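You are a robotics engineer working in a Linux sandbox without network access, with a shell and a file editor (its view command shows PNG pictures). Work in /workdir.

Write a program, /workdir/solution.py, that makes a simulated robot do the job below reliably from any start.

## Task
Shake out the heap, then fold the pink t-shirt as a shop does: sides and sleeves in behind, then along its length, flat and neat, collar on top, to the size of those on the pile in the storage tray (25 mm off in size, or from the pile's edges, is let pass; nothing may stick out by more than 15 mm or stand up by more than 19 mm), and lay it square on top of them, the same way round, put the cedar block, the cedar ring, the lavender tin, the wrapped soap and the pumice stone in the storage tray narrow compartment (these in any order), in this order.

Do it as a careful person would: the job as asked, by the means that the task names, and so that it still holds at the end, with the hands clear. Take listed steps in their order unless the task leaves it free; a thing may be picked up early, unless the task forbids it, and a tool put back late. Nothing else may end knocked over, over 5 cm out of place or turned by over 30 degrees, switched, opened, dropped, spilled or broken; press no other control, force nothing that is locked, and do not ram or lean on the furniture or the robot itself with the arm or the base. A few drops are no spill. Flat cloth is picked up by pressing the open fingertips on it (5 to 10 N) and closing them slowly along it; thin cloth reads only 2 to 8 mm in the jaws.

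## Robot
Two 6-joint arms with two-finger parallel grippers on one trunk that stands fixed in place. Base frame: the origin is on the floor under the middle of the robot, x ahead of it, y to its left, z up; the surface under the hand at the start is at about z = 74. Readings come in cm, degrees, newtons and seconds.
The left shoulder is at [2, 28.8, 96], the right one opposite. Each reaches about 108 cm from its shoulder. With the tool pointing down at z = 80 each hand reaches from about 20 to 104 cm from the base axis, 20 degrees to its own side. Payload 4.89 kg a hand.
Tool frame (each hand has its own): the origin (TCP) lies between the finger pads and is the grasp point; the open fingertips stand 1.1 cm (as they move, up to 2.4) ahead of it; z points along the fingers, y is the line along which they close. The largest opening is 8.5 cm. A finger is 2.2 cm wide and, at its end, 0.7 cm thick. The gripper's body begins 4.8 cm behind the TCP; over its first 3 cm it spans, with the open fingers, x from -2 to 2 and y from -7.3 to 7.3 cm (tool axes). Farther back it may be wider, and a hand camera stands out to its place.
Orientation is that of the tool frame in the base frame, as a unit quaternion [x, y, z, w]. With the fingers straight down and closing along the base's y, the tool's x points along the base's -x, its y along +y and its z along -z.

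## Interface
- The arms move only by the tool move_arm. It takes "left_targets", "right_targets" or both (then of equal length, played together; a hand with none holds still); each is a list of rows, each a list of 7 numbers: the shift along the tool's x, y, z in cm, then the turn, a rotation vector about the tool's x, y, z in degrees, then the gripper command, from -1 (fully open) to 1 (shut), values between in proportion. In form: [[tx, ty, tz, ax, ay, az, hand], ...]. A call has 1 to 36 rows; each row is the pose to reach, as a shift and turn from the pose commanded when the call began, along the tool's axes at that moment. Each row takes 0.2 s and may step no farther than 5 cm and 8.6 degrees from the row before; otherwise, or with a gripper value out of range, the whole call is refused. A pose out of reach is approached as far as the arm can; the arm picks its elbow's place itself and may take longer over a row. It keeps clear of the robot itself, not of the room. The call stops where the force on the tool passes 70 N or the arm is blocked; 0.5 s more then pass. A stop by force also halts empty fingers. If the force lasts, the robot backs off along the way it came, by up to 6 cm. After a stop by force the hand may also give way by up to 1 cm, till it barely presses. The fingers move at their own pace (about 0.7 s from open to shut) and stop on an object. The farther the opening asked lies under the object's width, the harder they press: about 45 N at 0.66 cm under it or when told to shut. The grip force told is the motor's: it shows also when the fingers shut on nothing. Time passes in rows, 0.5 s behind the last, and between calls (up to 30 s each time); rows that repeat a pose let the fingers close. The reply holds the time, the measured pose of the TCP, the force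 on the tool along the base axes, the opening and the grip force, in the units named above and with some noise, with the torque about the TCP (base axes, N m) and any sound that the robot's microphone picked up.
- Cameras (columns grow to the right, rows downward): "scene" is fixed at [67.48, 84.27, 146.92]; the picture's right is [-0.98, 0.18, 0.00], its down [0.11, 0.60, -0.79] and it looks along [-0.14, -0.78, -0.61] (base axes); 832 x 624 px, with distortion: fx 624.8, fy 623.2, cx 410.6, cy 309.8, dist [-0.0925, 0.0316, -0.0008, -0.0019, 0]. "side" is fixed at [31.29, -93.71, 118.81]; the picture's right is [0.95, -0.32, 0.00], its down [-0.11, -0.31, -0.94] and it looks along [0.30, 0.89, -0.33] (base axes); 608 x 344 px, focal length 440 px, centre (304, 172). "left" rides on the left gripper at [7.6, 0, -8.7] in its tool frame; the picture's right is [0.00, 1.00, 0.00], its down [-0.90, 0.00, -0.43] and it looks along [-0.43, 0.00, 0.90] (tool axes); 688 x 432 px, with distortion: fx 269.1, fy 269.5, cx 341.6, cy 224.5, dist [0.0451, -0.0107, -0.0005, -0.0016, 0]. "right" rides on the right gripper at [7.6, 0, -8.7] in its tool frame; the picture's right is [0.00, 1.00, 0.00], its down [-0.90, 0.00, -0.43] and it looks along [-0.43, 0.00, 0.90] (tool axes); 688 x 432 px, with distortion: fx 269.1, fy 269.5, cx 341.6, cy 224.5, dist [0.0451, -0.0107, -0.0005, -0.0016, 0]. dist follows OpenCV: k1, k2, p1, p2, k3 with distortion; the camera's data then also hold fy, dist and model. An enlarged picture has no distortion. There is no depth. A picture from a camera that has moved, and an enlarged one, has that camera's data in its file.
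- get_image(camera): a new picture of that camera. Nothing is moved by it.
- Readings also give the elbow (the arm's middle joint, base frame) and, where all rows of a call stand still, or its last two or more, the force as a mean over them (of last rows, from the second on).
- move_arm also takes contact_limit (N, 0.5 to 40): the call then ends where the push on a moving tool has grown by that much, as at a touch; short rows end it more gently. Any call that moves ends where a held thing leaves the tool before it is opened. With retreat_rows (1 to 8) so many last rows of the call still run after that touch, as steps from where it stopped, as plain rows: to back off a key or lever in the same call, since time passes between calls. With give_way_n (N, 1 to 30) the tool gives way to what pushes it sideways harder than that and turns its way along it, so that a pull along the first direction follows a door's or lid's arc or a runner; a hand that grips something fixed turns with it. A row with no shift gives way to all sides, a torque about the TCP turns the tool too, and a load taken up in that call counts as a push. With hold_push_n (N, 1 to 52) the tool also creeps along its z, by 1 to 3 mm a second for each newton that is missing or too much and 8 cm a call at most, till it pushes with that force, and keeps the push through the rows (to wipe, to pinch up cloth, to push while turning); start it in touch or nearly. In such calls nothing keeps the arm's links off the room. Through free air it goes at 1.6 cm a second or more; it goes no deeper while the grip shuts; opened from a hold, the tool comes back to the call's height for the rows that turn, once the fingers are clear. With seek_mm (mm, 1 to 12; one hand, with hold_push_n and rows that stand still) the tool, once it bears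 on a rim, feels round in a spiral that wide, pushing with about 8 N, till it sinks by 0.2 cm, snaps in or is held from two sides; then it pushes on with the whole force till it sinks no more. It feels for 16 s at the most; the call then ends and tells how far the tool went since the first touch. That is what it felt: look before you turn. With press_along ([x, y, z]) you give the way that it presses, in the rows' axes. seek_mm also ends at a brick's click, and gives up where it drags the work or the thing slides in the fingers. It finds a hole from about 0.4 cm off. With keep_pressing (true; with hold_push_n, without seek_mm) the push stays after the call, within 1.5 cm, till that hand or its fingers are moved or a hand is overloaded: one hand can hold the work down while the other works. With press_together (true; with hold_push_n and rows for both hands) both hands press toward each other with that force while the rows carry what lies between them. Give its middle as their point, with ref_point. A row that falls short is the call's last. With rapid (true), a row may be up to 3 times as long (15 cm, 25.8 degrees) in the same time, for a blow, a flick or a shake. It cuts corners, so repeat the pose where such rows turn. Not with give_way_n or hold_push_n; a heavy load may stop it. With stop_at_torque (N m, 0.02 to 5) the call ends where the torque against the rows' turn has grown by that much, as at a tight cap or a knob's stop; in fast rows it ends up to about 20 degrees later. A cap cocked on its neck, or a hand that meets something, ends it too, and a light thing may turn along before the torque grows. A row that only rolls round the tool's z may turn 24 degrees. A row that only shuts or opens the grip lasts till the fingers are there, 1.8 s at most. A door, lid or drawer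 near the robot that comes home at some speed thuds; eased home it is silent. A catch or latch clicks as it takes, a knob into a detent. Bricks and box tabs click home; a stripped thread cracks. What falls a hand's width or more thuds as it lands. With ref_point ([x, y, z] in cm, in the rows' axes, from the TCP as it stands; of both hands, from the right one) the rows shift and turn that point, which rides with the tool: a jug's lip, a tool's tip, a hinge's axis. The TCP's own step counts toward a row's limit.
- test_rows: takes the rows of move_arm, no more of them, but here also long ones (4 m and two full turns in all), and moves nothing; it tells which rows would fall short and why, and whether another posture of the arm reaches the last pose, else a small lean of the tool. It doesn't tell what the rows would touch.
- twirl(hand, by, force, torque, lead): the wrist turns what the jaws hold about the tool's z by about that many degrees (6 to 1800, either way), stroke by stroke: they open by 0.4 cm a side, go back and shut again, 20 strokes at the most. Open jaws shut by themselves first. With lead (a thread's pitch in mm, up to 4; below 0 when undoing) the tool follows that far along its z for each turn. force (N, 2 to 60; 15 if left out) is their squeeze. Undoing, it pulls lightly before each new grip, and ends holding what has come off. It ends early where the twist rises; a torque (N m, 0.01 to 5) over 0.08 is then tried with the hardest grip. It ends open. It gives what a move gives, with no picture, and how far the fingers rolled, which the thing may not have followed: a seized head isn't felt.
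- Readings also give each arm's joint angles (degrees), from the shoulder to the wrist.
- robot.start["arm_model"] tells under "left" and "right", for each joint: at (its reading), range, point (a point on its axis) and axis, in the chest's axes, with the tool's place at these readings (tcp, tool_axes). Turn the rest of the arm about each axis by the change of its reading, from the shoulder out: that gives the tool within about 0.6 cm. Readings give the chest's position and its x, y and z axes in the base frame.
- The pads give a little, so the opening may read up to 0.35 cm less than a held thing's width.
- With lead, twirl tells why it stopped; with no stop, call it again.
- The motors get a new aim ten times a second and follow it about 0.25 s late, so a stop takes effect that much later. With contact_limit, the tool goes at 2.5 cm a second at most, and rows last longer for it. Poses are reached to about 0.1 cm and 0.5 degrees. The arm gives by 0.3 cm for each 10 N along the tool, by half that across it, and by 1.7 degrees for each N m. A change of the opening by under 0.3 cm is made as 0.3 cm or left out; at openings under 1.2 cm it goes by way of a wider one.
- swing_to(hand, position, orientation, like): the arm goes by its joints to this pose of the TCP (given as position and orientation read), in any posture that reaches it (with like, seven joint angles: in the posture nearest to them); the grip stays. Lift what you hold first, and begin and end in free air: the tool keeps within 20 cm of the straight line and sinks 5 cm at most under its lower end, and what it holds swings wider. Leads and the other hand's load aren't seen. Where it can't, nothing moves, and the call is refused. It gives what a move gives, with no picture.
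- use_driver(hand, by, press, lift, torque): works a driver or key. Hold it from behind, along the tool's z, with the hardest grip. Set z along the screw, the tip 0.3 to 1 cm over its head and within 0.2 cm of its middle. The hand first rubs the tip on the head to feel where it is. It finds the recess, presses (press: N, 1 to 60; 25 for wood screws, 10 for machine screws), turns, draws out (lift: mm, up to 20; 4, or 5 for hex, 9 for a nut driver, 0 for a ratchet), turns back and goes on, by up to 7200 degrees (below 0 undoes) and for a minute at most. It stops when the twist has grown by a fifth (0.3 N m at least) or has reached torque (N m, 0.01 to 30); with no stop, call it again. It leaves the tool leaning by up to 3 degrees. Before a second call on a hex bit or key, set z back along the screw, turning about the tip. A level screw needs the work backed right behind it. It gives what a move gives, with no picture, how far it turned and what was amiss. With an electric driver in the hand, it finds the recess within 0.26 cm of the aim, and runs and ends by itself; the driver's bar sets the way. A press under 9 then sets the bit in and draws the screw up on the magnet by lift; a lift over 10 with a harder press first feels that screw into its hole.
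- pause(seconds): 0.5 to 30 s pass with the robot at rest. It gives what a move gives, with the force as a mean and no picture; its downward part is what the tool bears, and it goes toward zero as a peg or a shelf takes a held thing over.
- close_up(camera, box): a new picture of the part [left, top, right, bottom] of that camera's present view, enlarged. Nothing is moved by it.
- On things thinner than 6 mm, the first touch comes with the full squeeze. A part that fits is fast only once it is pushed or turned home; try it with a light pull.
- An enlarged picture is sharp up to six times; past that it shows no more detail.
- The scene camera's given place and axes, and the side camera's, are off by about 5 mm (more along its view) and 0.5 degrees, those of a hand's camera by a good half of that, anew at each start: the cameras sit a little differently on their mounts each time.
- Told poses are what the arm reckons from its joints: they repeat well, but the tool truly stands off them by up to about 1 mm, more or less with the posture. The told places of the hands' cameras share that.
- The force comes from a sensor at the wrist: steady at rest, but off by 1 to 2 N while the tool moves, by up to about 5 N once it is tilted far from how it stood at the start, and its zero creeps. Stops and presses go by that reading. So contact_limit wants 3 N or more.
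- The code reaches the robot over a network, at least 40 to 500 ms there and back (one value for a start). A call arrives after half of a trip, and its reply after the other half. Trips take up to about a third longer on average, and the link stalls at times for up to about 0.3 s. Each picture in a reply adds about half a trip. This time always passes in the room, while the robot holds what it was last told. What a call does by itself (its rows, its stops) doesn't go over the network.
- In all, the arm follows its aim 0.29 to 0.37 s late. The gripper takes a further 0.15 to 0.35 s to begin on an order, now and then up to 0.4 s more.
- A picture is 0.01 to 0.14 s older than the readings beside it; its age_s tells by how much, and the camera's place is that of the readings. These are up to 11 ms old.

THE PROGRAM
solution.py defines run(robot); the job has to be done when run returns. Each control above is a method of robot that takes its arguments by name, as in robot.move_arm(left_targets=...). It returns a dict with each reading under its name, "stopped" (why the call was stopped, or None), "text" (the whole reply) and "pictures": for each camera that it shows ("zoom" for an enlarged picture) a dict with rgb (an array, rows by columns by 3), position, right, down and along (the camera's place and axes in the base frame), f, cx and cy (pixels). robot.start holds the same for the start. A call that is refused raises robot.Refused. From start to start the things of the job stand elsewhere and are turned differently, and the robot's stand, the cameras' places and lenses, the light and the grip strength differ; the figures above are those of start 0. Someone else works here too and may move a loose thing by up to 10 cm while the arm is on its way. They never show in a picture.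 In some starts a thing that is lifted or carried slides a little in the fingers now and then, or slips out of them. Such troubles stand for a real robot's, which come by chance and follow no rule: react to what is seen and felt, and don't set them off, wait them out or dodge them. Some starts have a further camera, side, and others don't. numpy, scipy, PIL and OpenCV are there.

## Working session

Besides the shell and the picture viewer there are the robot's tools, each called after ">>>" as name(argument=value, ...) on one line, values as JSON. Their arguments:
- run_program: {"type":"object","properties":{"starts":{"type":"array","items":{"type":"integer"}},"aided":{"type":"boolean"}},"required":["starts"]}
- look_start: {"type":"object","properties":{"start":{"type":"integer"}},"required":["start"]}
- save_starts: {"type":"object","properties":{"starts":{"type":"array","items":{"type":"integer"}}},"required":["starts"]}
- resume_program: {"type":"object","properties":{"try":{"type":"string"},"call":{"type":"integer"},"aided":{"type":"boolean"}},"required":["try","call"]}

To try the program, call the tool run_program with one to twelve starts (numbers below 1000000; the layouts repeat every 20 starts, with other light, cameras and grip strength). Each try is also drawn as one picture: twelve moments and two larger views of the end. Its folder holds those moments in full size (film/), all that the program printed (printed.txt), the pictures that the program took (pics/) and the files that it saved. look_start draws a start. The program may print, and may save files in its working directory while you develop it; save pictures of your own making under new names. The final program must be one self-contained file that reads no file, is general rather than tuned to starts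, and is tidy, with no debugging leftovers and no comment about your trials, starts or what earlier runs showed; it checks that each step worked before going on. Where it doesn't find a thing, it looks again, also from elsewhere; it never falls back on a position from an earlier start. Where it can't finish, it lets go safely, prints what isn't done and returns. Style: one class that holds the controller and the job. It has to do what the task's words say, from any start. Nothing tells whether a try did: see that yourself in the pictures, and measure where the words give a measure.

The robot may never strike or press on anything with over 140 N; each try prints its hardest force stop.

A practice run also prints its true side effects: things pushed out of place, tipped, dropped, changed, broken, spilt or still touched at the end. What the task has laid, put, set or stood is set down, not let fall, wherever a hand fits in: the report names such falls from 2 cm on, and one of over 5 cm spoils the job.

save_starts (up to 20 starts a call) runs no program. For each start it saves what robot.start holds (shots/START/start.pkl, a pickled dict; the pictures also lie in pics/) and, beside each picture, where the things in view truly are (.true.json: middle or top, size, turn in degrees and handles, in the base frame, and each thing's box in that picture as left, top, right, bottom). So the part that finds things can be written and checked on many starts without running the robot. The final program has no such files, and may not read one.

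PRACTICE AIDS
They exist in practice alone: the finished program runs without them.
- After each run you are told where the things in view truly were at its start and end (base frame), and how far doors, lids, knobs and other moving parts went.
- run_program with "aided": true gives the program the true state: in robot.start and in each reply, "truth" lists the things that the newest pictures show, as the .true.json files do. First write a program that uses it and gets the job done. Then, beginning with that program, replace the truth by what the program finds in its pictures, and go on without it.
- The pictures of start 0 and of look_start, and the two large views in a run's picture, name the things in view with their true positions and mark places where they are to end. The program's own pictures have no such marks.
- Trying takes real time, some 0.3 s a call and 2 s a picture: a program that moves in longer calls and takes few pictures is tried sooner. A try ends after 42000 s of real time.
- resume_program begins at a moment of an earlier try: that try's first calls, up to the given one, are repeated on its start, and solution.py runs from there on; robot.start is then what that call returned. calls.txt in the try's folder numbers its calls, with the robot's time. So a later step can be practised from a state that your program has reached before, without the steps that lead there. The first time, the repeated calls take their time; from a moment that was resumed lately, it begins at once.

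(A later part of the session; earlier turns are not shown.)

```bash
cd /workdir; sed -n 420,800p dev/main.py
```

```text
        if np.sum(along > along.max() - 2) > 2 * np.sum(along < along.min() + 2):
            raise RuntimeError("the pile's collar, its narrow end, faces the robot: the arms cannot lay a shirt so")

    def read_survey(self, pictures, points):
        tops = self.patches(self.coloured(self.tones(pictures, points, TABLE), "wood"), smooth=5, close=1)
        if not tops:
            return False
        top = points[tops[0]]
        self.near, self.far = np.percentile(top[top[:, 1] > 0, 0], [0.3, 99.7])
        self.left_edge = np.percentile(top[:, 1], 99.9)
        over_table = (points[..., 0] > self.near) & (points[..., 0] < self.far) & (points[..., 1] < self.left_edge)
        for patch in self.patches(self.coloured(self.tones(pictures, points, PILE_TOP), "pink") & over_table):
            place, size = self.box_around(points[patch])
            if 800 < size.prod() < 1500 and patch.sum() * 0.25 > 0.83 * size.prod():
                self.pile = place
                break
        else:
            return False
        beside_tray = over_table & (points[..., 1] > self.pile[1] + 38)
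        pale = self.patches(self.coloured(self.tones(pictures, points, TUB_RIM), "pale") & beside_tray, smooth=15)
        if pale and pale[0].sum() * 0.25 > 0.5 * np.prod(TUB_SIZE):
            self.tub = np.array([*points[pale[0]].mean(0), 90.0])
        return True

    def top_shirt(self, picture, points, z):
        """The mask of the uppermost shirt in the tray, without the pink shadows round it."""
        tones = self.tones([picture], points, z)
        inner = self.within(self.pile, (20, 16), points) & self.coloured(tones, "pink")
        if not inner.any():
            return None
        red, _, light = np.median(tones[inner], 0)
        same = (tones[..., 2] > light - 0.45) & self.coloured(tones, "pinkish")
        same &= (tones[..., 0] > 0.65 * red) | ((tones[..., 2] > light) & (tones[..., 0] > 0.35 * red))
        same = cv2.morphologyEx(same.astype("u1"), cv2.MORPH_OPEN, cv2.getStructuringElement(cv2.MORPH_ELLIPSE, (7, 7)))
        return next((patch for patch in self.patches(same) if patch[inner].mean() > 0.8), None)

    def find_tray(self):
        """Measure the pile and the tray from above; gives the points of the pile's top."""
        for height in (56, 62, 50):
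            self.travel(right=self.camera_over("right", self.pile[:2] + [0, 2], height, back=9.5))
            picture = self.photo("right")
            points = self.grid(self.pile[0] + np.array([-36, 36]), self.pile[1] + np.array([-32, 40]), 0.2)
            top = self.top_shirt(picture, points, PILE_TOP - 1)
            if top is None:
                continue
            self.pile, self.pile_size = self.measure_fold(self.pile, points[top])
            tones = self.tones([picture], points, TRAY_RIM)
            guess = np.array([*self.to_world(self.pile, (0, 4.3)), self.pile[2]])
            not_wood = self.coloured(tones, "pale") | self.within(guess, TRAY_SIZE, points, -3.5)
            rim = self.outline(self.corners(TRAY_SIZE))
            tray, misses = self.fit(self.patches(not_wood, smooth=1)[0], points, rim, guess, 4, 4)
            if np.mean(np.abs(misses) < 0.8) > 0.5 and abs(picture["position"][:2] - self.pile[:2]).max() < 6:
                self.tray = tray
                return points[top]
        raise RuntimeError("the storage tray is not found")

    def find_tub(self):
        for height in (50, 58, 44):
            self.travel(left=self.camera_over("left", (min(self.tub[0] - 6, 70.0), self.tub[1]), height, 0.0, back=5))
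            if self.read_tub(self.photo("left")):
                return
        raise RuntimeError("the clothes tub is not found")

    def read_tub(self, picture):
        """Fit the outline that the tub's rim and foot make together, where it stands out against the table."""
        eye = picture["position"]
        shrink = (eye[2] - TUB_RIM) / (eye[2] - TABLE)

        def on_table(spots, margin):
            x, y = np.moveaxis(eye[:2] + (spots - eye[:2]) / shrink, -1, 0)
            seen = self.project(picture, spots, TUB_RIM)[2]
            return seen & (x < self.far - margin) & (y < self.left_edge - margin) & (y > self.tray_edge + 2 + margin)

        points = self.grid(self.tub[0] + np.array([-34, 34]), self.tub[1] + np.array([-34, 34]))
        pale = self.coloured(self.tones([picture], points, TUB_RIM), "pale") & on_table(points, -1.0)
        for patch in self.patches(pale, smooth=15)[:1]:
            fits = []
            for yaw in range(0, 180, 30):
                tub = np.array([*points[patch].mean(0), yaw])
                for shift, turn in ((6, 16), (1.5, 4)):
                    rim = self.to_world(tub, self.corners(TUB_SIZE))
                    both = self.to_local(tub, np.vstack([rim, eye[:2] + (rim - eye[:2]) * shrink]))
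                    hull = cv2.convexHull(both.astype("f4"))[:, 0]
                    marks = self.outline([*hull, hull[0]])
                    marks = marks[on_table(self.to_world(tub, marks[:, :2]), 0.5)]
                    if len(marks) == 0:
                        return False
                    tub, misses = self.fit(patch, points, marks, tub, shift, turn)
                fits.append((np.sum(np.abs(misses) < 0.7) - np.sum(np.abs(misses) > 0.7), *tub))
            self.tub = np.array(max(fits)[1:])
            return max(fits)[0] > 25
        return False

    def move_tub(self, goal):
        """Carry the tub to a place by the middle of a long side of its rim, just clear of the table."""
        rim = (TUB_SIZE[0] / 2 - 0.2, 0.0)
        for _ in range(4):
            self.find_tub()
            if np.linalg.norm(self.tub[:2] - goal[:2]) < 2.0 and abs(self.wrap(self.tub[2] - goal[2], 180)) < 6:
                return
            start = np.array([*self.tub[:2], self.wrap(self.tub[2], 180, 125)])
            end = np.array([*goal[:2], self.wrap(goal[2], 180, 125)])
            inner, outer = sorted((start, end), key=lambda place: place[0])
            round_heap = np.array([max(inner[0], outer[0] - 8), inner[1], outer[2]])

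            def at(place, z):
                return self.pose("left", self.to_world(place, rim), z, place[2] - 90, level=True)

            grasp = TUB_RIM - 5.0
            self.move({"left": at(start, TUB_RIM + 6), "open": {"left": 5.0}, "pace": SWIFT},
                      {"left": at(start, TUB_RIM + 1)})
            try:
                self.move({"left": at(start, grasp)}, contact_limit=12)
                self.move({"open": {"left": SHUT}})
                self.holding.add("left")
                self.move({"left": at(start, grasp + 2.5), "pace": 1.0},
                          *({"left": at(place, grasp + 2.5), "pace": 2.5} for place in (round_heap, end)),
                          {"left": at(end, grasp + 0.1), "pace": 0.6})
                self.tub = end
            except RuntimeError as trouble:
                print("moving the tub:", trouble)
            self.holding.clear()
            self.move({"open": {"left": 5.0}}, {"left": self.raised("left", 14), "pace": 3.0}, may_stop=True)
        raise RuntimeError("the clothes tub could not be moved")

    def clear_tub(self):
        """Stand the tub along the far edge of the table, out of the way of the shirt and its sleeves."""
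        if self.tub is not None:
            self.find_tub()
            self.tub_home = self.tub.copy()
            self.move_tub(np.array([self.far - TUB_SIZE[0] / 2 - 0.5, self.middle - 14, 180.0]))

    def return_tub(self):
        """Stand the tub where it stood, unless the shirt lies there."""
        if self.tub_home is None:
            return
        if "the t-shirt" in self.undone:
            mask, points, _ = self.view_cloth()
            if self.within(self.tub_home, TUB_SIZE, points[mask], 2.0).any():
                raise RuntimeError("the shirt lies where the clothes tub stood")
        self.travel(right=self.rest("right"))
        self.move_tub(self.tub_home)

    # ---------------------------------------------------------------- handling cloth

    def cloth_in(self, pictures, z=TABLE + 0.4):
        """The shirt's mask over the free table, and the grid that it lies on."""
        points = self.grid((self.near - 8, self.far), (self.tray_edge - 14, self.left_edge + 8))
        tones = self.tones(pictures, points, z)
        free = (points[..., 0] > self.near + 0.5) & (points[..., 1] < self.left_edge - 0.5)
        free &= ~self.within(self.tray, TRAY_SIZE, points, 2.0)
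        if self.tub is not None:
            free &= ~self.within(self.tub, TUB_SIZE, points, 7.0)
        pink = self.coloured(tones, "pink") & ~self.within(self.pile, self.pile_size, points, 4.0)
        for patch in self.patches(pink | (self.coloured(tones, "pinkish") & free), smooth=5):
            if pink[patch].mean() > 0.3 and patch.sum() > 500:
                return patch, points
        return None, points

    def view_cloth(self):
        """Look down on the free table with both hands; gives the shirt's mask, its grid and the pictures."""
        for x, height in ((self.near + 30, 54), (self.near + 22, 60), (self.near + 40, 50)):
            self.travel(**{hand: self.camera_over(hand, (x, self.middle + 27 * SIDE[hand]), height) for hand in SIDE})
            pictures = {hand: self.photo(hand) for hand in SIDE}
            mask, points = self.cloth_in(pictures.values())
            if mask is not None:
                return mask, points, pictures
        raise RuntimeError("the shirt is not found on the table")

    def has_room(self, points):
        """Which points lie where a hand can press on the table."""
        room = (points[..., 0] > self.near + 3) & (points[..., 1] < self.left_edge - 2)
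        room &= ~self.within(self.tray, TRAY_SIZE, points, 4.0)
        return room if self.tub is None else room & ~self.within(self.tub, TUB_SIZE, points, 6.5)

    def inset(self, mask, points, spot, margin=2.2):
        """The point nearest to spot that lies well on the cloth, with room for a hand."""
        good = self.has_room(points) & (cv2.distanceTransform(mask.astype("u1"), cv2.DIST_L2, 5) * 0.25 > margin)
        if not good.any():
            raise RuntimeError("there is no room to pinch the shirt")
        return points[good][np.linalg.norm(points[good] - spot, axis=1).argmin()]

    def touch(self, hand, xy, yaw, z=TABLE):
        return self.pose(hand, xy, z, yaw, level=True)

    def pinch(self, poses, opening, thickness=0.1, shut=None):
        """Press the open fingertips on the cloth and shut them along it, until each hand has this much of it.

        With shut, the hands go on to those poses while the fingers close."""
        def above(height, where=poses):
            return {hand: self.pose(hand, where[hand][:2], where[hand][2] + height, where[hand][3], where[hand][4:],
                                    level=True) for hand in hands}

        def gape(width):
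            return {"open": dict.fromkeys(hands, width)}

        hands = list(poses)
        self.move({**above(11), **gape(opening), "pace": SWIFT}, above(2.5),
                  {**above(0.5 - self.drawn_in(opening)), "pace": 1.0})
        for wider in (max(opening, 7.0), max(opening, 8.0), None):
            self.move({"rows": 3}, {**above(0.6, shut or poses), **gape(1.2 + thickness), "rows": 10}, hold_push_n=9)
            self.move(gape(SHUT))
            self.holding |= {hand for hand in hands if self.width(hand) >= 0.1}
            hands = [hand for hand in hands if self.width(hand) < thickness]
            if not hands or not wider:
                break
            self.holding -= set(hands)
            self.move({**gape(3.0), **above(1.0, shut or poses)}, {**above(3.5, shut or poses), **gape(wider)},
                      {**above(3.0), "rows": 4}, {**above(0.5 - self.drawn_in(wider)), "pace": 1.0})
        if not self.holding.issuperset(hands):
            raise RuntimeError("the fingers did not catch the cloth")

    def pinch_line(self, hem, shoulder):
        """Pinch both layers at a spot on the hem and one on a shoulder, across the line between them."""
        turn = self.bearing(shoulder - hem) - 90
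        self.pinch({hand: self.touch(hand, spot, INWARD[hand] + turn)
                    for hand, spot in (("left", shoulder), ("right", hem))}, 6.0, TWO_LAYERS)

    def pinch_edge(self, at, opening, thickness, outside=0.7):
        """Hold the cloth down with one finger of each hand, and sweep its edge up against that with the other.

        at(depth, lean) gives the poses so far inside the edge, leaning inward. Gives how deep the grip is."""
        tilt, depth = np.degrees(thickness / opening), opening - outside
        self.pinch(at(depth - opening / 2, 0.8 * tilt), opening, max(TWO_LAYERS, 0.62 * thickness),
                   at(depth - 0.5, 2 * tilt))
        return depth

    def release(self, hands, opening=4.0):
        """Open the fingers and draw them back off the cloth."""
        self.holding -= set(hands)
        back = {hand: self.shifted(self.now(hand), -5 * self.axes(self.now(hand))[:, 2]) for hand in hands}
        legs = [{hand: self.pose(hand, pose[:2], max(pose[2], least), pose[3], pose[4:] * (1, lean))
                 for hand, pose in back.items()} for least, lean in ((TABLE, 0.6), (TABLE + 18, 0.0))]
        self.move({"open": dict.fromkeys(hands, opening)}, {**legs[0], "pace": 2.5}, legs[1])

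    def let_go(self):
        """After a trouble: set down what is still held, over the free table, and lift the hands."""
        held = [hand for hand in SIDE if self.opening[hand] == SHUT and self.width(hand) >= 0.1]
        self.holding.clear()
        legs = [{"open": {hand: max(self.opening[hand], 4.0) for hand in SIDE if hand not in held}},
                {hand: self.raised(hand, max(0.0, TABLE + 25 - self.now(hand)[2])) for hand in SIDE}]
        for height in (60, 10) if held else ():
            spots = {hand: (self.near + 28, self.middle + 16 * SIDE[hand] * (len(held) - 1)) for hand in held}
            legs.append({hand: self.pose(hand, spots[hand], TABLE + height) if hand in held else self.rest(hand)
                         for hand in SIDE})
        self.move(*legs, may_stop=True)
        if held:
            self.move({"open": dict.fromkeys(held, OPEN)}, {hand: self.raised(hand, 15) for hand in held},
                      may_stop=True)

    def shake(self, poses):
        """Legs that shake what hangs from these poses."""
        low = {hand: self.shifted(pose, (0, 0, -9)) for hand, pose in poses.items()}
        return [{**pose, "pace": 10.0} for pose in (low, poses, low, poses)] + [{"rows": 2}]

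    @staticmethod
    def tip_of(cloth, remoteness):
        """The spot to pinch just inside the most remote tip of the cloth, and the way that this tip points."""
        tip = cloth[remoteness > remoteness.max() - 0.4].mean(0)
        way = tip - cloth[np.linalg.norm(cloth - tip, axis=1) < 7].mean(0)
        way /= max(np.linalg.norm(way), 1e-6)
        return tip - 2.5 * way, way

    # ---------------------------------------------------------------- shaking out

    def grab_heap(self, centre):
        """Take the top fold of the heap; gives the hand that has it."""
        hand = "right" if centre[1] < 28 else "left"
        pictures = []
        for side in (-4.5, 4.5):
            self.travel(**{hand: self.camera_over(hand, centre + [side, 3 * SIDE[hand]], 48, back=9.5),
                           OTHER[hand]: self.rest(OTHER[hand])})
            pictures.append(self.photo(hand))
        top, height = self.heap_top(pictures, centre)
        if height < TABLE + 5.5:
            self.pinch({hand: self.touch(hand, top, INWARD[hand], max(TABLE, height - 1.5))}, 6.0)
            return hand
        self.move({hand: self.pose(hand, top, height + 4), "open": {hand: 5.0}, "pace": SWIFT},
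                  {hand: self.pose(hand, top, height - 4.5), "pace": 3.0}, {"open": {hand: SHUT}})
        self.holding.add(hand)
        return hand

    def grab_tip(self, mask, points):
        """Take the tip that lies farthest from the middle of a spread shirt; gives the hand that has it."""
        cloth = points[mask]
        spot, way = self.tip_of(cloth, np.linalg.norm(cloth - cloth.mean(0), axis=1))
        hand = "left" if spot[1] > self.middle - 10 else "right"
        self.travel(**{OTHER[hand]: self.rest(OTHER[hand])})
        self.pinch_tip(hand, self.inset(mask, points, spot, 1.2), way)
        return hand

    def pinch_tip(self, hand, spot, way):
        yaw = INWARD[hand] + np.clip(self.wrap(self.bearing(way) - INWARD[hand], 180), -65, 65)
        self.pinch({hand: self.touch(hand, spot, yaw)}, 6.0)

    def heap_top(self, pictures, centre):
        points = self.grid(centre[0] + np.array([-14, 14]), centre[1] + np.array([-14, 14]))
        heights, scores = self.relief(pictures, points, np.arange(TABLE, TABLE + 20, 0.5), 6)
        sure = (scores > 0.6) & ~self.within(self.pile, self.pile_size, points, 2.0)
        cloth = np.all([self.coloured(self.tones([picture], points, heights), "pinkish") for picture in pictures], 0)
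        if self.tub is not None:
            cloth &= ~self.within(self.tub, TUB_SIZE, points, 2.0)
        heights = cv2.medianBlur((4 * (heights - TABLE) * (sure & cloth)).astype("u1"), 15) / 4
        merit = cv2.GaussianBlur(heights + 3.0 * cloth, (0, 0), 8)
        best = np.unravel_index(merit.argmax(), merit.shape)
        if not cloth[best]:
            raise RuntimeError("the top of the heap is not found")
        return points[best], TABLE + heights[best]

    def take_lowest(self, hand, bunched=False):
        """Let the shirt hang from a hand, drag its lowest tip out on the table, and pinch that with the other.

        Bunched, as it comes out of the heap, it hangs shorter and is shaken first."""
        other = OTHER[hand]
        if hand == "left":
            start, way = np.array([max(self.near + 22, 44), self.tray_edge + 9]), self.heading(90)
        else:
            start = np.array([max(self.near + 9, 32), min(self.middle + 6, 26)])
            way = self.heading(self.bearing([self.near + 50, self.tray_edge - 8] - start))
        if other in self.holding:
            self.holding.remove(other)
            back = self.now(other)[:2] + 0.25 * (self.now(hand) - self.now(other))[:2]
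            self.move({hand: self.raised(hand, 10), other: self.pose(other, back, TABLE + 28), "pace": 6.0},
                      {hand: self.raised(hand, 20), "open": {other: OPEN}, "rows": 3})
        for top, low, length in [(64, 15, 52), (50, 6, 50)] if bunched else [(78, 44, 63), (72, 24, 60)]:
            high, end = {hand: self.pose(hand, start, TABLE + top)}, start + length * way
            self.move({hand: self.raised(hand, 18), other: self.rest(other), "pace": SWIFT}, {**high, "pace": 7.0},
                      *(self.shake(high) if bunched else [{"rows": 3}]))
            self.move({hand: self.pose(hand, start + 0.45 * length * way, TABLE + low + 7), "pace": 6.0},
                      {hand: self.pose(hand, end, TABLE + low), "pace": 5.0,
                       other: self.camera_over(other, end - 44 * way, 48, self.bearing(way))}, {})
            mask, points = self.cloth_in([self.photo(other)])
            cloth = points[mask] if mask is not None else np.empty((0, 2))
            cloth = cloth[(end - cloth) @ way > 16]
            if np.sum(self.has_room(cloth)) > 400:
                spot, way = self.tip_of(cloth, np.linalg.norm(cloth - end, axis=1))
                self.pinch_tip(other, self.inset(mask, points, spot, 1.2), way)
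                return other
        raise RuntimeError("the shirt did not trail out on the table")

    def apart(self, x, span, height, lean=0.0, y=None, yaws=INWARD):
        """Poses this far apart along y, by default such that the shirt just clears the tray."""
        y = max(self.middle - 1, self.tray_edge + 35.5) if y is None else y
        return {hand: self.pose(hand, (x, y + span / 2 * SIDE[hand]), TABLE + height, yaws[hand], (lean, 0.0))
                for hand in SIDE}

    def stretch(self, most):
        """Draw the hands apart until the cloth between them is taut; gives how far apart to carry it."""
        self.move({**{hand: self.shifted(self.now(hand), (0, most / 2 * SIDE[hand], 0)) for hand in SIDE},
                   "pace": 0.5}, contact_limit=3.5, may_stop=True)
        return self.now("left")[1] - self.now("right")[1] - 1.0

    def lay_diagonal(self):
        """Hold the shirt out between a hem corner and the opposite sleeve, and lay it down away from the robot."""
        start, end = max(self.near - 1, 21), max(self.near + 52, 72)
        self.move({hand: self.raised(hand, 8) for hand in SIDE}, {**self.apart(start + 12, 60, 52), "pace": 6.0})
        span = min(self.stretch(16), self.left_edge - self.tray_edge - 7)

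        def at(x, height):
            return self.apart(x, span, height, y=self.middle + 1)

        self.move(at(start + 12, 58), *self.shake(at(start + 12, 58)), at(start, 48), at(start + 3, 40),
                  at(end - 6, 6), {**at(end, 1.5), "pace": 3.0})
        self.release(SIDE)

    def shoulder_spots(self, place, mask, points):
        """Where to pinch the shoulders; where the far sleeve is folded back, at that fold, to take it only once."""
        spots = {hand: (self.shoulder_line(16.5) - 2.0, -16.5 * SIDE[hand]) for hand in SIDE}
        upper = self.to_local(place, points[mask])
        upper = upper[upper[:, 0] > 46]
        if upper[:, 1].min() > -29:
            spots["left"] = self.tip_of(upper, -upper[:, 1])[0]
        return {hand: self.inset(mask, points, self.to_world(place, spots[hand]), 1.5) for hand in SIDE}

    def shake_by_shoulders(self, spots):
        """Shake the shirt by its shoulders and lay its hem down; then the right hand takes the far hem corner."""
        across = spots["left"] - spots["right"]
        half, slant = np.linalg.norm(across) / 2 + 0.3, 25.0
        start = np.array([*(spots["right"] + across / 2), self.wrap(self.bearing(across), 360, 90)])
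        end = np.array([self.near + 26.0, self.tray_edge + 10.0, slant])
        yaws = {"left": min(start[2] - 10, 105), "right": np.clip(start[2] + 10, 110, 155)}
```

```bash
cd /workdir; sed -n 800,1130p dev/main.py
```

```text
        yaws = {"left": min(start[2] - 10, 105), "right": np.clip(start[2] + 10, 110, 155)}
        leans = {"left": np.interp(spots["left"][0], (55, 80), (0, 16)),  # keep the right wrist off the left arm
                 "right": np.interp(spots["right"][1], (10, 35), (0, 20))}

        def at(centre, height, ahead=0.0):
            centre, z = centre + [*ahead * self.heading(slant + 77), 0], TABLE + height
            left, right = self.to_world(centre, [(half, 0), (-half, 0)])
            return {"left": self.pose("left", left, z, min(centre[2], 105), (np.interp(left[0], (62, 80), (0, 20)), 0)),
                    "right": self.pose("right", right, z, yaws["right"] + centre[2] - start[2], (-9, 17))}

        self.pinch({hand: self.pose(hand, spots[hand], TABLE, yaw, leans[hand] * self.heading(yaw), level=True)
                    for hand, yaw in yaws.items()}, 5.2)
        self.move({**{hand: self.raised(hand, 16) for hand in SIDE}, "pace": 5.0},
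                  *({**at(start + (end - start) * part, 16 + 60 * np.sqrt(part)), "pace": SWIFT}
                    for part in np.linspace(0.1, 1, 10)), *self.shake(at(end, 76)), {"rows": 2})
        self.move(at(end, 63, 3), at(end, 52, 15), at(end, 37, 31), {"rows": 1})
        self.holding.remove("right")
        corner = self.to_world(end, (HEM_CORNER[1], 3))
        clear = self.shifted(self.now("right"), (0, -10, 12))
        self.move({"open": {"right": OPEN}}, {"right": clear, "left": at(end, 30, 38)["left"]},
                  {"right": self.camera_over("right", corner - [4, 8], 48), "pace": SWIFT}, {})
        mask, points = self.cloth_in([self.photo("right")])
        if mask is None:
            raise RuntimeError("the hem is not found")
        spot, _ = self.tip_of(points[mask], points[mask] @ self.heading(slant - 45))
        if np.linalg.norm(spot - corner) > 18:
            raise RuntimeError("the hem did not hang free")
        spot = self.inset(mask, points, spot + self.heading(slant + 135))
        self.pinch({"right": self.touch("right", spot, slant + 90)}, 6.0, TWO_LAYERS)

    def lay_flat(self, left_yaw=INWARD["left"]):
        """Let the shirt hang from one side, held at hem and shoulder, and lay it down toward the robot."""
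        end, span = max(self.near + 5, 26), 50.0

        def at(x, height, slack=0.0):
            return self.apart(end + x, span - slack, height, yaws={**INWARD, "left": left_yaw})

        self.move({**{hand: self.raised(hand, 20) for hand in SIDE}, "pace": 6.0}, {**at(48, 68), "pace": 6.0},
                  {"rows": 2})
        span = self.stretch(15)
        self.move(at(48, 68, 4), *self.shake(at(48, 68, 4)), at(57, 64), {"rows": 2}, at(52, 47), at(29, 26),
                  at(6, 6), {**at(0, 1.5), "pace": 3.0})
        self.release(SIDE)

    @staticmethod
    def shoulder_line(across):
        return np.interp(across, (COLLAR[-1][1], SHOULDER[1]), (COLLAR[-1][0], SHOULDER[0]))

    def collar_to(self, across):
        """The outline from the nape to this far out on a shoulder, and the same leading in on the other side."""
        half = COLLAR + [(self.shoulder_line(across), across)]
        return half, [(along, -out) for along, out in half[:0:-1]]

    def fit_part(self, mask, points, line, side, anchor, guess, shift, turn):
        """Fit a part of the shirt's outline, mirrored where side is -1, whose point anchor lies near guess.

        Gives the place of the shirt as this part tells it (the middle of its hem), and the mean miss."""
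        line = (np.array(line) - anchor) * (1, side)
        place, misses = self.fit(mask, points, self.outline(line[::side]), np.array(guess), shift, turn)
        place[:2] = self.to_world(place, np.multiply(anchor, (-1, -side)))
        return place, np.minimum(np.abs(misses), 3).mean()

    def fit_collar(self, mask, points, nape, yaw):
        half, other_half = self.collar_to(12.0)
        return self.fit_part(mask, points, other_half + half, 1, NAPE, (*nape, yaw), 7.5, 16)

    def match_diagonal(self, mask, points):
        """If the shirt lies folded on its diagonal with both shoulders free: its place as they tell it."""
        cloth, line = points[mask], self.collar_to(18.0)[1] + COLLAR + SLEEVE
        fits = [self.fit_part(mask, points, line, side, SHOULDER,
                              (np.percentile(cloth[:, 0], 1), cloth[:, 1].mean(), 135.0 * side), 18, 28)
                for side in (1, -1)]
        place, miss = min(fits, key=lambda fit: fit[1])
        if miss > 0.68 or mask.sum() / 16 < 1600:
            return None
        return self.fit_collar(mask, points, self.to_world(place, NAPE), place[2])[0]

    def match_spread(self, mask, points):
        """Places of a shirt whose hem is toward the tray, as its whole far side and as its collar tell it, or None."""
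        cloth, line = points[mask], self.collar_to(13.0)[1] + COLLAR + SLEEVE + SIDE_AND_HEM
        nape, area = cloth[cloth[:, 1] > cloth[:, 1].max() - 3].mean(0), mask.sum() / 16
        whole, miss = self.fit_part(mask, points, line, -1, NAPE, (*nape, 90.0), 9, 16)
        flat = miss < 1.0 and area > 2400
        collar, miss = self.fit_collar(mask, points, *((self.to_world(whole, NAPE), whole[2]) if flat else (nape, 92)))
        if flat:
            return whole, collar if miss < 0.3 else whole
        return None, collar if miss < 0.28 and area > 2300 else None

    def far_line(self, mask, points, whole, collar, across):
        """The spots on the hem and on the shoulder at this distance from the centre line, on the far side."""
        def along(place):
            local = self.to_local(place, points[mask])
            return local[np.abs(local[:, 1] + 13.0) < 0.5, 0]

        slope = self.shoulder_line(13.0) - self.shoulder_line(across)
        shoulder = self.to_world(collar, (along(collar).max(initial=NAPE[0] - 8) - slope - 2.6, -across))
        if whole is None:
            hem = self.tip_of(points[mask], points[mask] @ self.heading(collar[2] - 135))[0]
        else:
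            hem = self.to_world(whole, (along(whole).min(initial=8) + 2.6, -across))
        return self.inset(mask, points, hem), self.inset(mask, points, shoulder)

    def neckband(self, picture, place, z, along, across):
        """How plainly both edges of the deep front neckband show, and where, near the nape of a shirt at place."""
        rings = self.grid((-1.2, 3.5), (-1.0, 5.4), 0.1)
        arcs = (rings[..., :1] + (7.7, 6.5)) * np.moveaxis(self.heading(180 + 10 * rings[..., 1]), 0, -1)
        scores = []
        for shift in self.grid(along, across, 0.4).reshape(-1, 2):
            light = self.tones([picture], self.to_world(place, arcs + shift + (NAPE[0] + 1.4, 0)), z)[..., 2]
            sectors = cv2.resize(np.nan_to_num(light), (4, len(light)), interpolation=cv2.INTER_AREA)
            dips = (sectors[:-14] + sectors[14:]) / 2 - sectors[7:-7]
            scores.append((np.sort([*dips[3:8].max(0), *dips[25:31].max(0)])[1], *shift))
        return max(scores)

    def face_up(self, picture, *places):
        return max(self.neckband(picture, place, TABLE + 0.4, (-1.6, 1.7), (-1.6, 1.7))[0] for place in places) > 0.036

    def shake_out(self):
        """Bring the shirt to lie flat and face up, its hem toward the tray; gives the ends of its far fold line."""
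        turns = 0
        while self.readings["clock"] < PATIENCE:
            mask, points, pictures = self.view_cloth()
            whole, collar = self.match_spread(mask, points)
            if whole is not None and self.face_up(pictures["left"], whole, collar):
                return self.far_line(mask, points, whole, collar, (self.size[1] + LOOP) / 2)
            side = None if collar is None else self.far_line(mask, points, whole, collar, 20.5)
            if side and turns < 4 and 52 < np.linalg.norm(side[0] - side[1]) < 66:
                turns += 1
                self.pinch_line(*side)
                self.lay_flat()
            elif (place := self.match_diagonal(mask, points)) is not None:
                self.shake_by_shoulders(self.shoulder_spots(place, mask, points))
                self.lay_flat(left_yaw=0.0)
            else:
                turns = 0
                if mask.sum() / 16 < 800:
                    self.unravel(self.take_lowest(self.grab_heap(points[mask].mean(0)), bunched=True))
                else:
                    self.unravel(self.grab_tip(mask, points))
        raise RuntimeError("the shirt does not come to lie flat")

    def unravel(self, hand):
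        """From a hold on any tip, get to two tips that lie opposite, and lay the shirt out between them."""
        self.take_lowest(self.take_lowest(hand))
        self.lay_diagonal()

    # ---------------------------------------------------------------- folding

    def fold_first_side(self, hem, shoulder):
        """Let the shirt hang from its far fold line, and lay it down toward the robot: face down, the flap on top."""
        end, slack = self.near + 9.5, np.linalg.norm(hem - shoulder)

        def at(x, height, lean=0.0, span=slack + 3.2):
            return self.apart(end + x, span, height, lean)

        self.pinch_line(hem, shoulder)
        self.move({**{hand: self.raised(hand, 22) for hand in SIDE}, "pace": 6.0},
                  {**at(46, 56, 0, slack), "pace": 6.0}, {**at(50, 53), "pace": 2.5}, {"rows": 2})
        self.move({**at(45, 47), "pace": 3.0}, at(38, 35), at(8, 7.5, 20), {**at(3, 3, 20), "pace": 2.0},
                  {**at(0, 1.2, 20), "pace": GENTLE}, at(0, 1.2, 20, slack))
        self.release(SIDE, 3.0)

    def fold_second_side(self, place, mask, points):
        """Carry the far hem corner and the far sleeve over onto the back, to leave a strip as wide as the pile."""
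        stations, edges = self.long_edges(place, points[mask])
        slope, offset = np.polyfit(stations, edges[1], 1)
        if np.abs(edges[1] - offset - slope * stations).max() > 2:
            raise RuntimeError("the first side did not fold in cleanly")
        fold = np.array([*self.to_world(place, (0, offset - self.size[1])), place[2] + np.degrees(slope)])
        out, local = self.heading(fold[2] - 90), self.to_local(fold, points[mask])
        hem = local[np.abs(local[:, 1] + 3) < 1, 0].min()
        corner = local[np.abs(local[:, 0] - hem - 2.6) < 0.5, 1].min()
        tip = self.to_world(fold, (hem + SLEEVE[2][0], self.size[1] / 2 - SLEEVE[2][1]))
        by_sleeve, miss = self.fit_part(mask, points, SLEEVE, -1, SLEEVE[2], (*tip, fold[2]), 6, 16)
        if miss > 1.0 or not 4 < -corner < 15:
            raise RuntimeError("the second side does not lie flat")
        rims = {"left": self.to_world(by_sleeve, (53.3, -33.8)), "right": self.to_world(fold, (hem + 2.4, corner))}
        yaws = {hand: INWARD[hand] + self.bearing(out) for hand in SIDE}
        depth = self.pinch_edge(lambda inside, lean: {
            hand: self.pose(hand, rims[hand] - out * inside, TABLE + 0.1, yaws[hand], -out * lean, level=True)
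            for hand in SIDE}, 4.6, TWO_LAYERS)

        def at(part, rise, lean, pull=0.7):
            """Poses at this part of each hand's own way from the fold line, and this part of it in height."""
            poses = {}
            for hand, rim in rims.items():
                flap = (rim - fold[:2]) @ out - depth
                spot = rim - out * (depth + flap * (1 - part) + LOOP * min(part, 0)) + (0, pull * SIDE[hand])
                poses[hand] = self.pose(hand, spot, TABLE + 1.5 + flap * rise, yaws[hand], out * lean)
            return poses

        self.move({**at(0.7, 0.4, 0), "pace": 2.5}, {**at(0.0, 0.7, 15), "pace": 2.5},
                  {**at(-0.7, 0.3, 30), "pace": 2.5}, {**at(-1.0, 0.0, 35), "pace": GENTLE}, at(-1.0, 0.0, 35, 0.0))
        self.release(SIDE, 3.0)
        cuff = self.to_world(by_sleeve, np.multiply(SLEEVE[2:], (1, -1)))
        self.smooth_cuff(*(cuff - np.outer(2 * (cuff - fold[:2]) @ out - LOOP, out)))

    def smooth_cuff(self, tip, corner):
        """Stroke down the folded-in sleeve with open fingers, to roll out the cuff that the grip has curled back."""
        yaw, opening = self.bearing(corner - tip) - 90, 7.0

        def at(beyond, height):
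            spot, z = 0.55 * tip + 0.45 * corner + beyond * self.heading(yaw), TABLE + height - self.drawn_in(opening)
            return {"left": self.pose("left", spot, z, self.wrap(yaw, 180, -90), 25 * self.heading(yaw), level=True)}

        self.move({**at(-10, 9), "open": {"left": opening}, "pace": SWIFT}, {**at(-9, 1.9), "pace": 2.5},
                  {**at(-4, 1.8), "pace": GENTLE}, {**at(1.5, 1.6), "pace": GENTLE}, at(2, 12))

    def abreast(self, place, along, half, z, lean=0.0, level=False):
        """Poses side by side, this far along from a place, with the jaws along it and the fingers leaning that way."""
        centre, across = self.to_world(place, (along, 0)), self.heading(place[2] - 90)
        x, y = centre + across * half
        aside = np.clip(0.9 * (-y - 20) + 1.5 * (38 - x) + 0.25 * max(lean * across[1] * -1, 0), 0, 28)
        apart = {"left": (-aside - 12 * across[0], -aside / 3), "right": (0, 0)}  # keeps the arms off each other
        return {hand: self.pose(hand, centre + across * half * SIDE[hand], z, place[2] - 90,
                                lean * self.heading(place[2]) + apart[hand], level) for hand in SIDE}

    def end_of(self, place, cloth, end):
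        """The place of the middle of a folded shirt's hem (end -1) or shoulder line (1), and half a grip's span."""
        local = self.to_local(place, cloth) * (end, 1)
        across = local[np.abs(local[:, 0].max() - 9 - local[:, 0]) < 1.5, 1]
        middle, half = (across.min() + across.max()) / 2, np.ptp(across) / 2 - 3.2
        edge = local[np.abs(np.abs(local[:, 1] - middle) - half) < 0.5, 0].max()
        return np.array([*self.to_world(place, (end * edge, middle)), place[2]]), half

    def measure_folded(self, guess, length):
        """Look at the folded shirt; gives its place, its size, its mask and its grid."""
        mask, points, _ = self.view_cloth()
        place, size = self.measure_fold(guess, points[mask])
        _, edges = self.long_edges(place, points[mask])
        if np.abs(edges[1] - edges[-1] - self.size[1]).max() > 6 or abs(size[0] - length) > 6:
            raise RuntimeError("the shirt did not fold to the pile's size")
        return place, size, mask, points

    def fold_hem(self, strip, size, mask, points):
        """Draw the strip to where both hands reach its collar end, and carry its hem over onto the shoulders."""
        hem, half = self.end_of(strip, points[mask], -1)
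        top, _ = self.end_of(strip, points[mask], 1)
        top[:2] = self.to_world(top, (size[0] / 2 - self.to_local(strip, top)[0], 0))
        nape = self.to_world(top, (NAPE[0] - COLLAR[2][0], 0))
        before = self.to_world(self.fit_collar(mask, points, nape, strip[2])[0], NAPE)
        depth = self.pinch_edge(lambda inside, lean: self.abreast(hem, inside, half, TABLE + 0.2, lean, True),
                                5.0, 0.45)
        flap = size[0] - self.size[0] - depth
        drag = max(top[1] - max(self.near + 9.0, self.tray_edge + self.size[0] + 3.5), 0.0)
        crease = np.array([*self.to_world(hem, (depth + flap - drag, 0)), strip[2]])
        half += 0.4
        self.move({**self.abreast(crease, drag - flap + 2.5, half, TABLE + 9), "pace": 2.5},
                  {**self.abreast(crease, 2.5 - flap, half, TABLE + 9), "pace": 3.0},
                  {**self.abreast(crease, -0.6 * flap, half, TABLE + 0.7 * flap), "pace": 3.0},
                  {**self.abreast(crease, -0.1 * flap, half, TABLE + 0.85 * flap), "pace": 3.0},
                  {**self.abreast(crease, 0.35 * flap, half, TABLE + 0.65 * flap), "pace": 3.0}, {"rows": 2})
        mask, points = self.cloth_in([self.photo("right")])
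        after = before - drag * self.heading(strip[2])
        if mask is not None:
            collar, miss = self.fit_collar(mask, points, after, strip[2])
            after = self.to_world(collar, NAPE) if miss < 0.45 else after
        top[:2] += after - before
        end = flap - self.size[0] - 1.5 * LOOP
        lean = np.interp(top[1] - self.near, (9, 14), (-25, -15))
        self.move({**self.abreast(top, end - 7, half, TABLE + 8, lean + 5), "pace": 3.0},
                  {**self.abreast(top, end - 2, half, TABLE + 3.5, lean), "pace": 2.0},
                  {**self.abreast(top, end, half, TABLE + 2.0, lean), "pace": GENTLE})
        self.release(SIDE, 3.0)

    def fold(self, hem, shoulder):
        """Fold the flat shirt, sides first; gives its place, its size, its mask and its grid."""
        place = np.array([self.near + 21, self.middle, 90.0])
        self.fold_first_side(hem, shoulder)
        self.fold_second_side(place, *self.view_cloth()[:2])
        self.fold_hem(*self.measure_folded(place, COLLAR[2][0] + 1))
        return self.measure_folded(place, self.size[0])

    # ---------------------------------------------------------------- the pile

    def lay_on_pile(self, bundle, size, mask, points):
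        """Pick the folded shirt up by its shoulders and hem, and lay it on the pile face up, its fold first.

        Gives the place of its collar end, and half the span of the grip."""
        edge, half = self.end_of(bundle, points[mask], 1)
        self.travel(**self.abreast(edge, -5, half, TABLE + 18))
        depth = self.pinch_edge(lambda inside, lean: self.abreast(edge, -inside, half, TABLE + 0.4, -lean, True),
                                OPEN, 0.8, outside=0.3)
        hang = self.to_local(bundle, edge)[0] - depth + size[0] / 2
        start = np.array([*self.to_world(edge, (-depth - 0.8 * hang, 0)), edge[2]])
        end = np.array([*self.to_world(self.pile, (0.4 - size[0] / 2, 0)), self.wrap(self.pile[2] + 180, 360, edge[2])])
        high, half = PILE_TOP + hang + 4, half + 0.3
        legs = [{**self.abreast(start, 0.6 * hang, half, TABLE + 0.4 * hang), "pace": 2.5},
                {**self.abreast(start, 0, half, high), "pace": 3.5}]
        for part in np.sin(np.linspace(0, np.pi / 2, 19)[1:]) ** 2:
            legs.append({**self.abreast(start + (end - start) * part, 0, half, high), "pace": 2 * SWIFT})
        self.move(*legs, {"rows": 3})
        legs = [{**self.abreast(end, 0, half, PILE_TOP + hang + 1), "pace": 2.0}]
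        for part in np.linspace(0, 1, 15)[1:]:
            z = PILE_TOP + hang + 1 - (hang - 1) * part
            legs.append(self.abreast(end, -hang * part, half, z, 25 * part))
        self.move(*legs)
        self.release(SIDE, 4.0)
        return np.array([*self.to_world(end, (-size[0], 0)), end[2]]), half

    def draw_taut(self, collar, pull, height=0.9):
        """Draw the slack out of the shirt's upper half with shut fingertips on its chest."""
        def at(behind, z):
            return self.abreast(collar, behind, 9.5, PILE_TOP + z)

        self.move({**at(16, 12), "open": dict.fromkeys(SIDE, SHUT)}, at(16, 4), {**at(16, height), "pace": 1.0}, {},
                  {**at(16 - pull, height), "pace": 0.7}, {}, {**at(16 - pull, 7), "pace": 2.5})

    def smooth_shoulders(self, collar, half, heights=(2.3, 2.0, 1.6)):
        """Stroke along both shoulders with shut fingers, to roll out what the grip has curled back."""
        def at(behind, z):
            return self.abreast(collar, behind, half, PILE_TOP + z, -30)

        self.move({**at(15, 8), "open": dict.fromkeys(SIDE, SHUT)}, {**at(13, heights[0]), "pace": 2.0},
                  {**at(8, heights[1]), "pace": GENTLE}, {**at(3, heights[2]), "pace": GENTLE},
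                  {**at(-1, heights[2]), "pace": GENTLE}, at(-1, 12))

    def view_pile(self):
        """What lies on the pile: its points in the pile's own axes, and their heights above the pile."""
        aside = self.pose("left", (48, self.middle - 15), TABLE + 25, self.now("left")[3])
        self.move({"left": aside, "right": self.raised("right", 6), "pace": SWIFT})
        pictures = []
        for side in (3.5, -3.5):
            self.travel(right=self.camera_over("right", self.pile[:2] + (side, side + 1), 58, back=9.5))
            pictures.append(self.photo("right"))
        return self.read_pile(pictures)

    def read_pile(self, pictures):
        local = self.grid((-26, 26), (-22, 22))
        points = self.to_world(self.pile, local)
        heights, scores = self.relief(pictures, points, np.arange(TABLE, PILE_TOP + 9, 0.25), 6)
```

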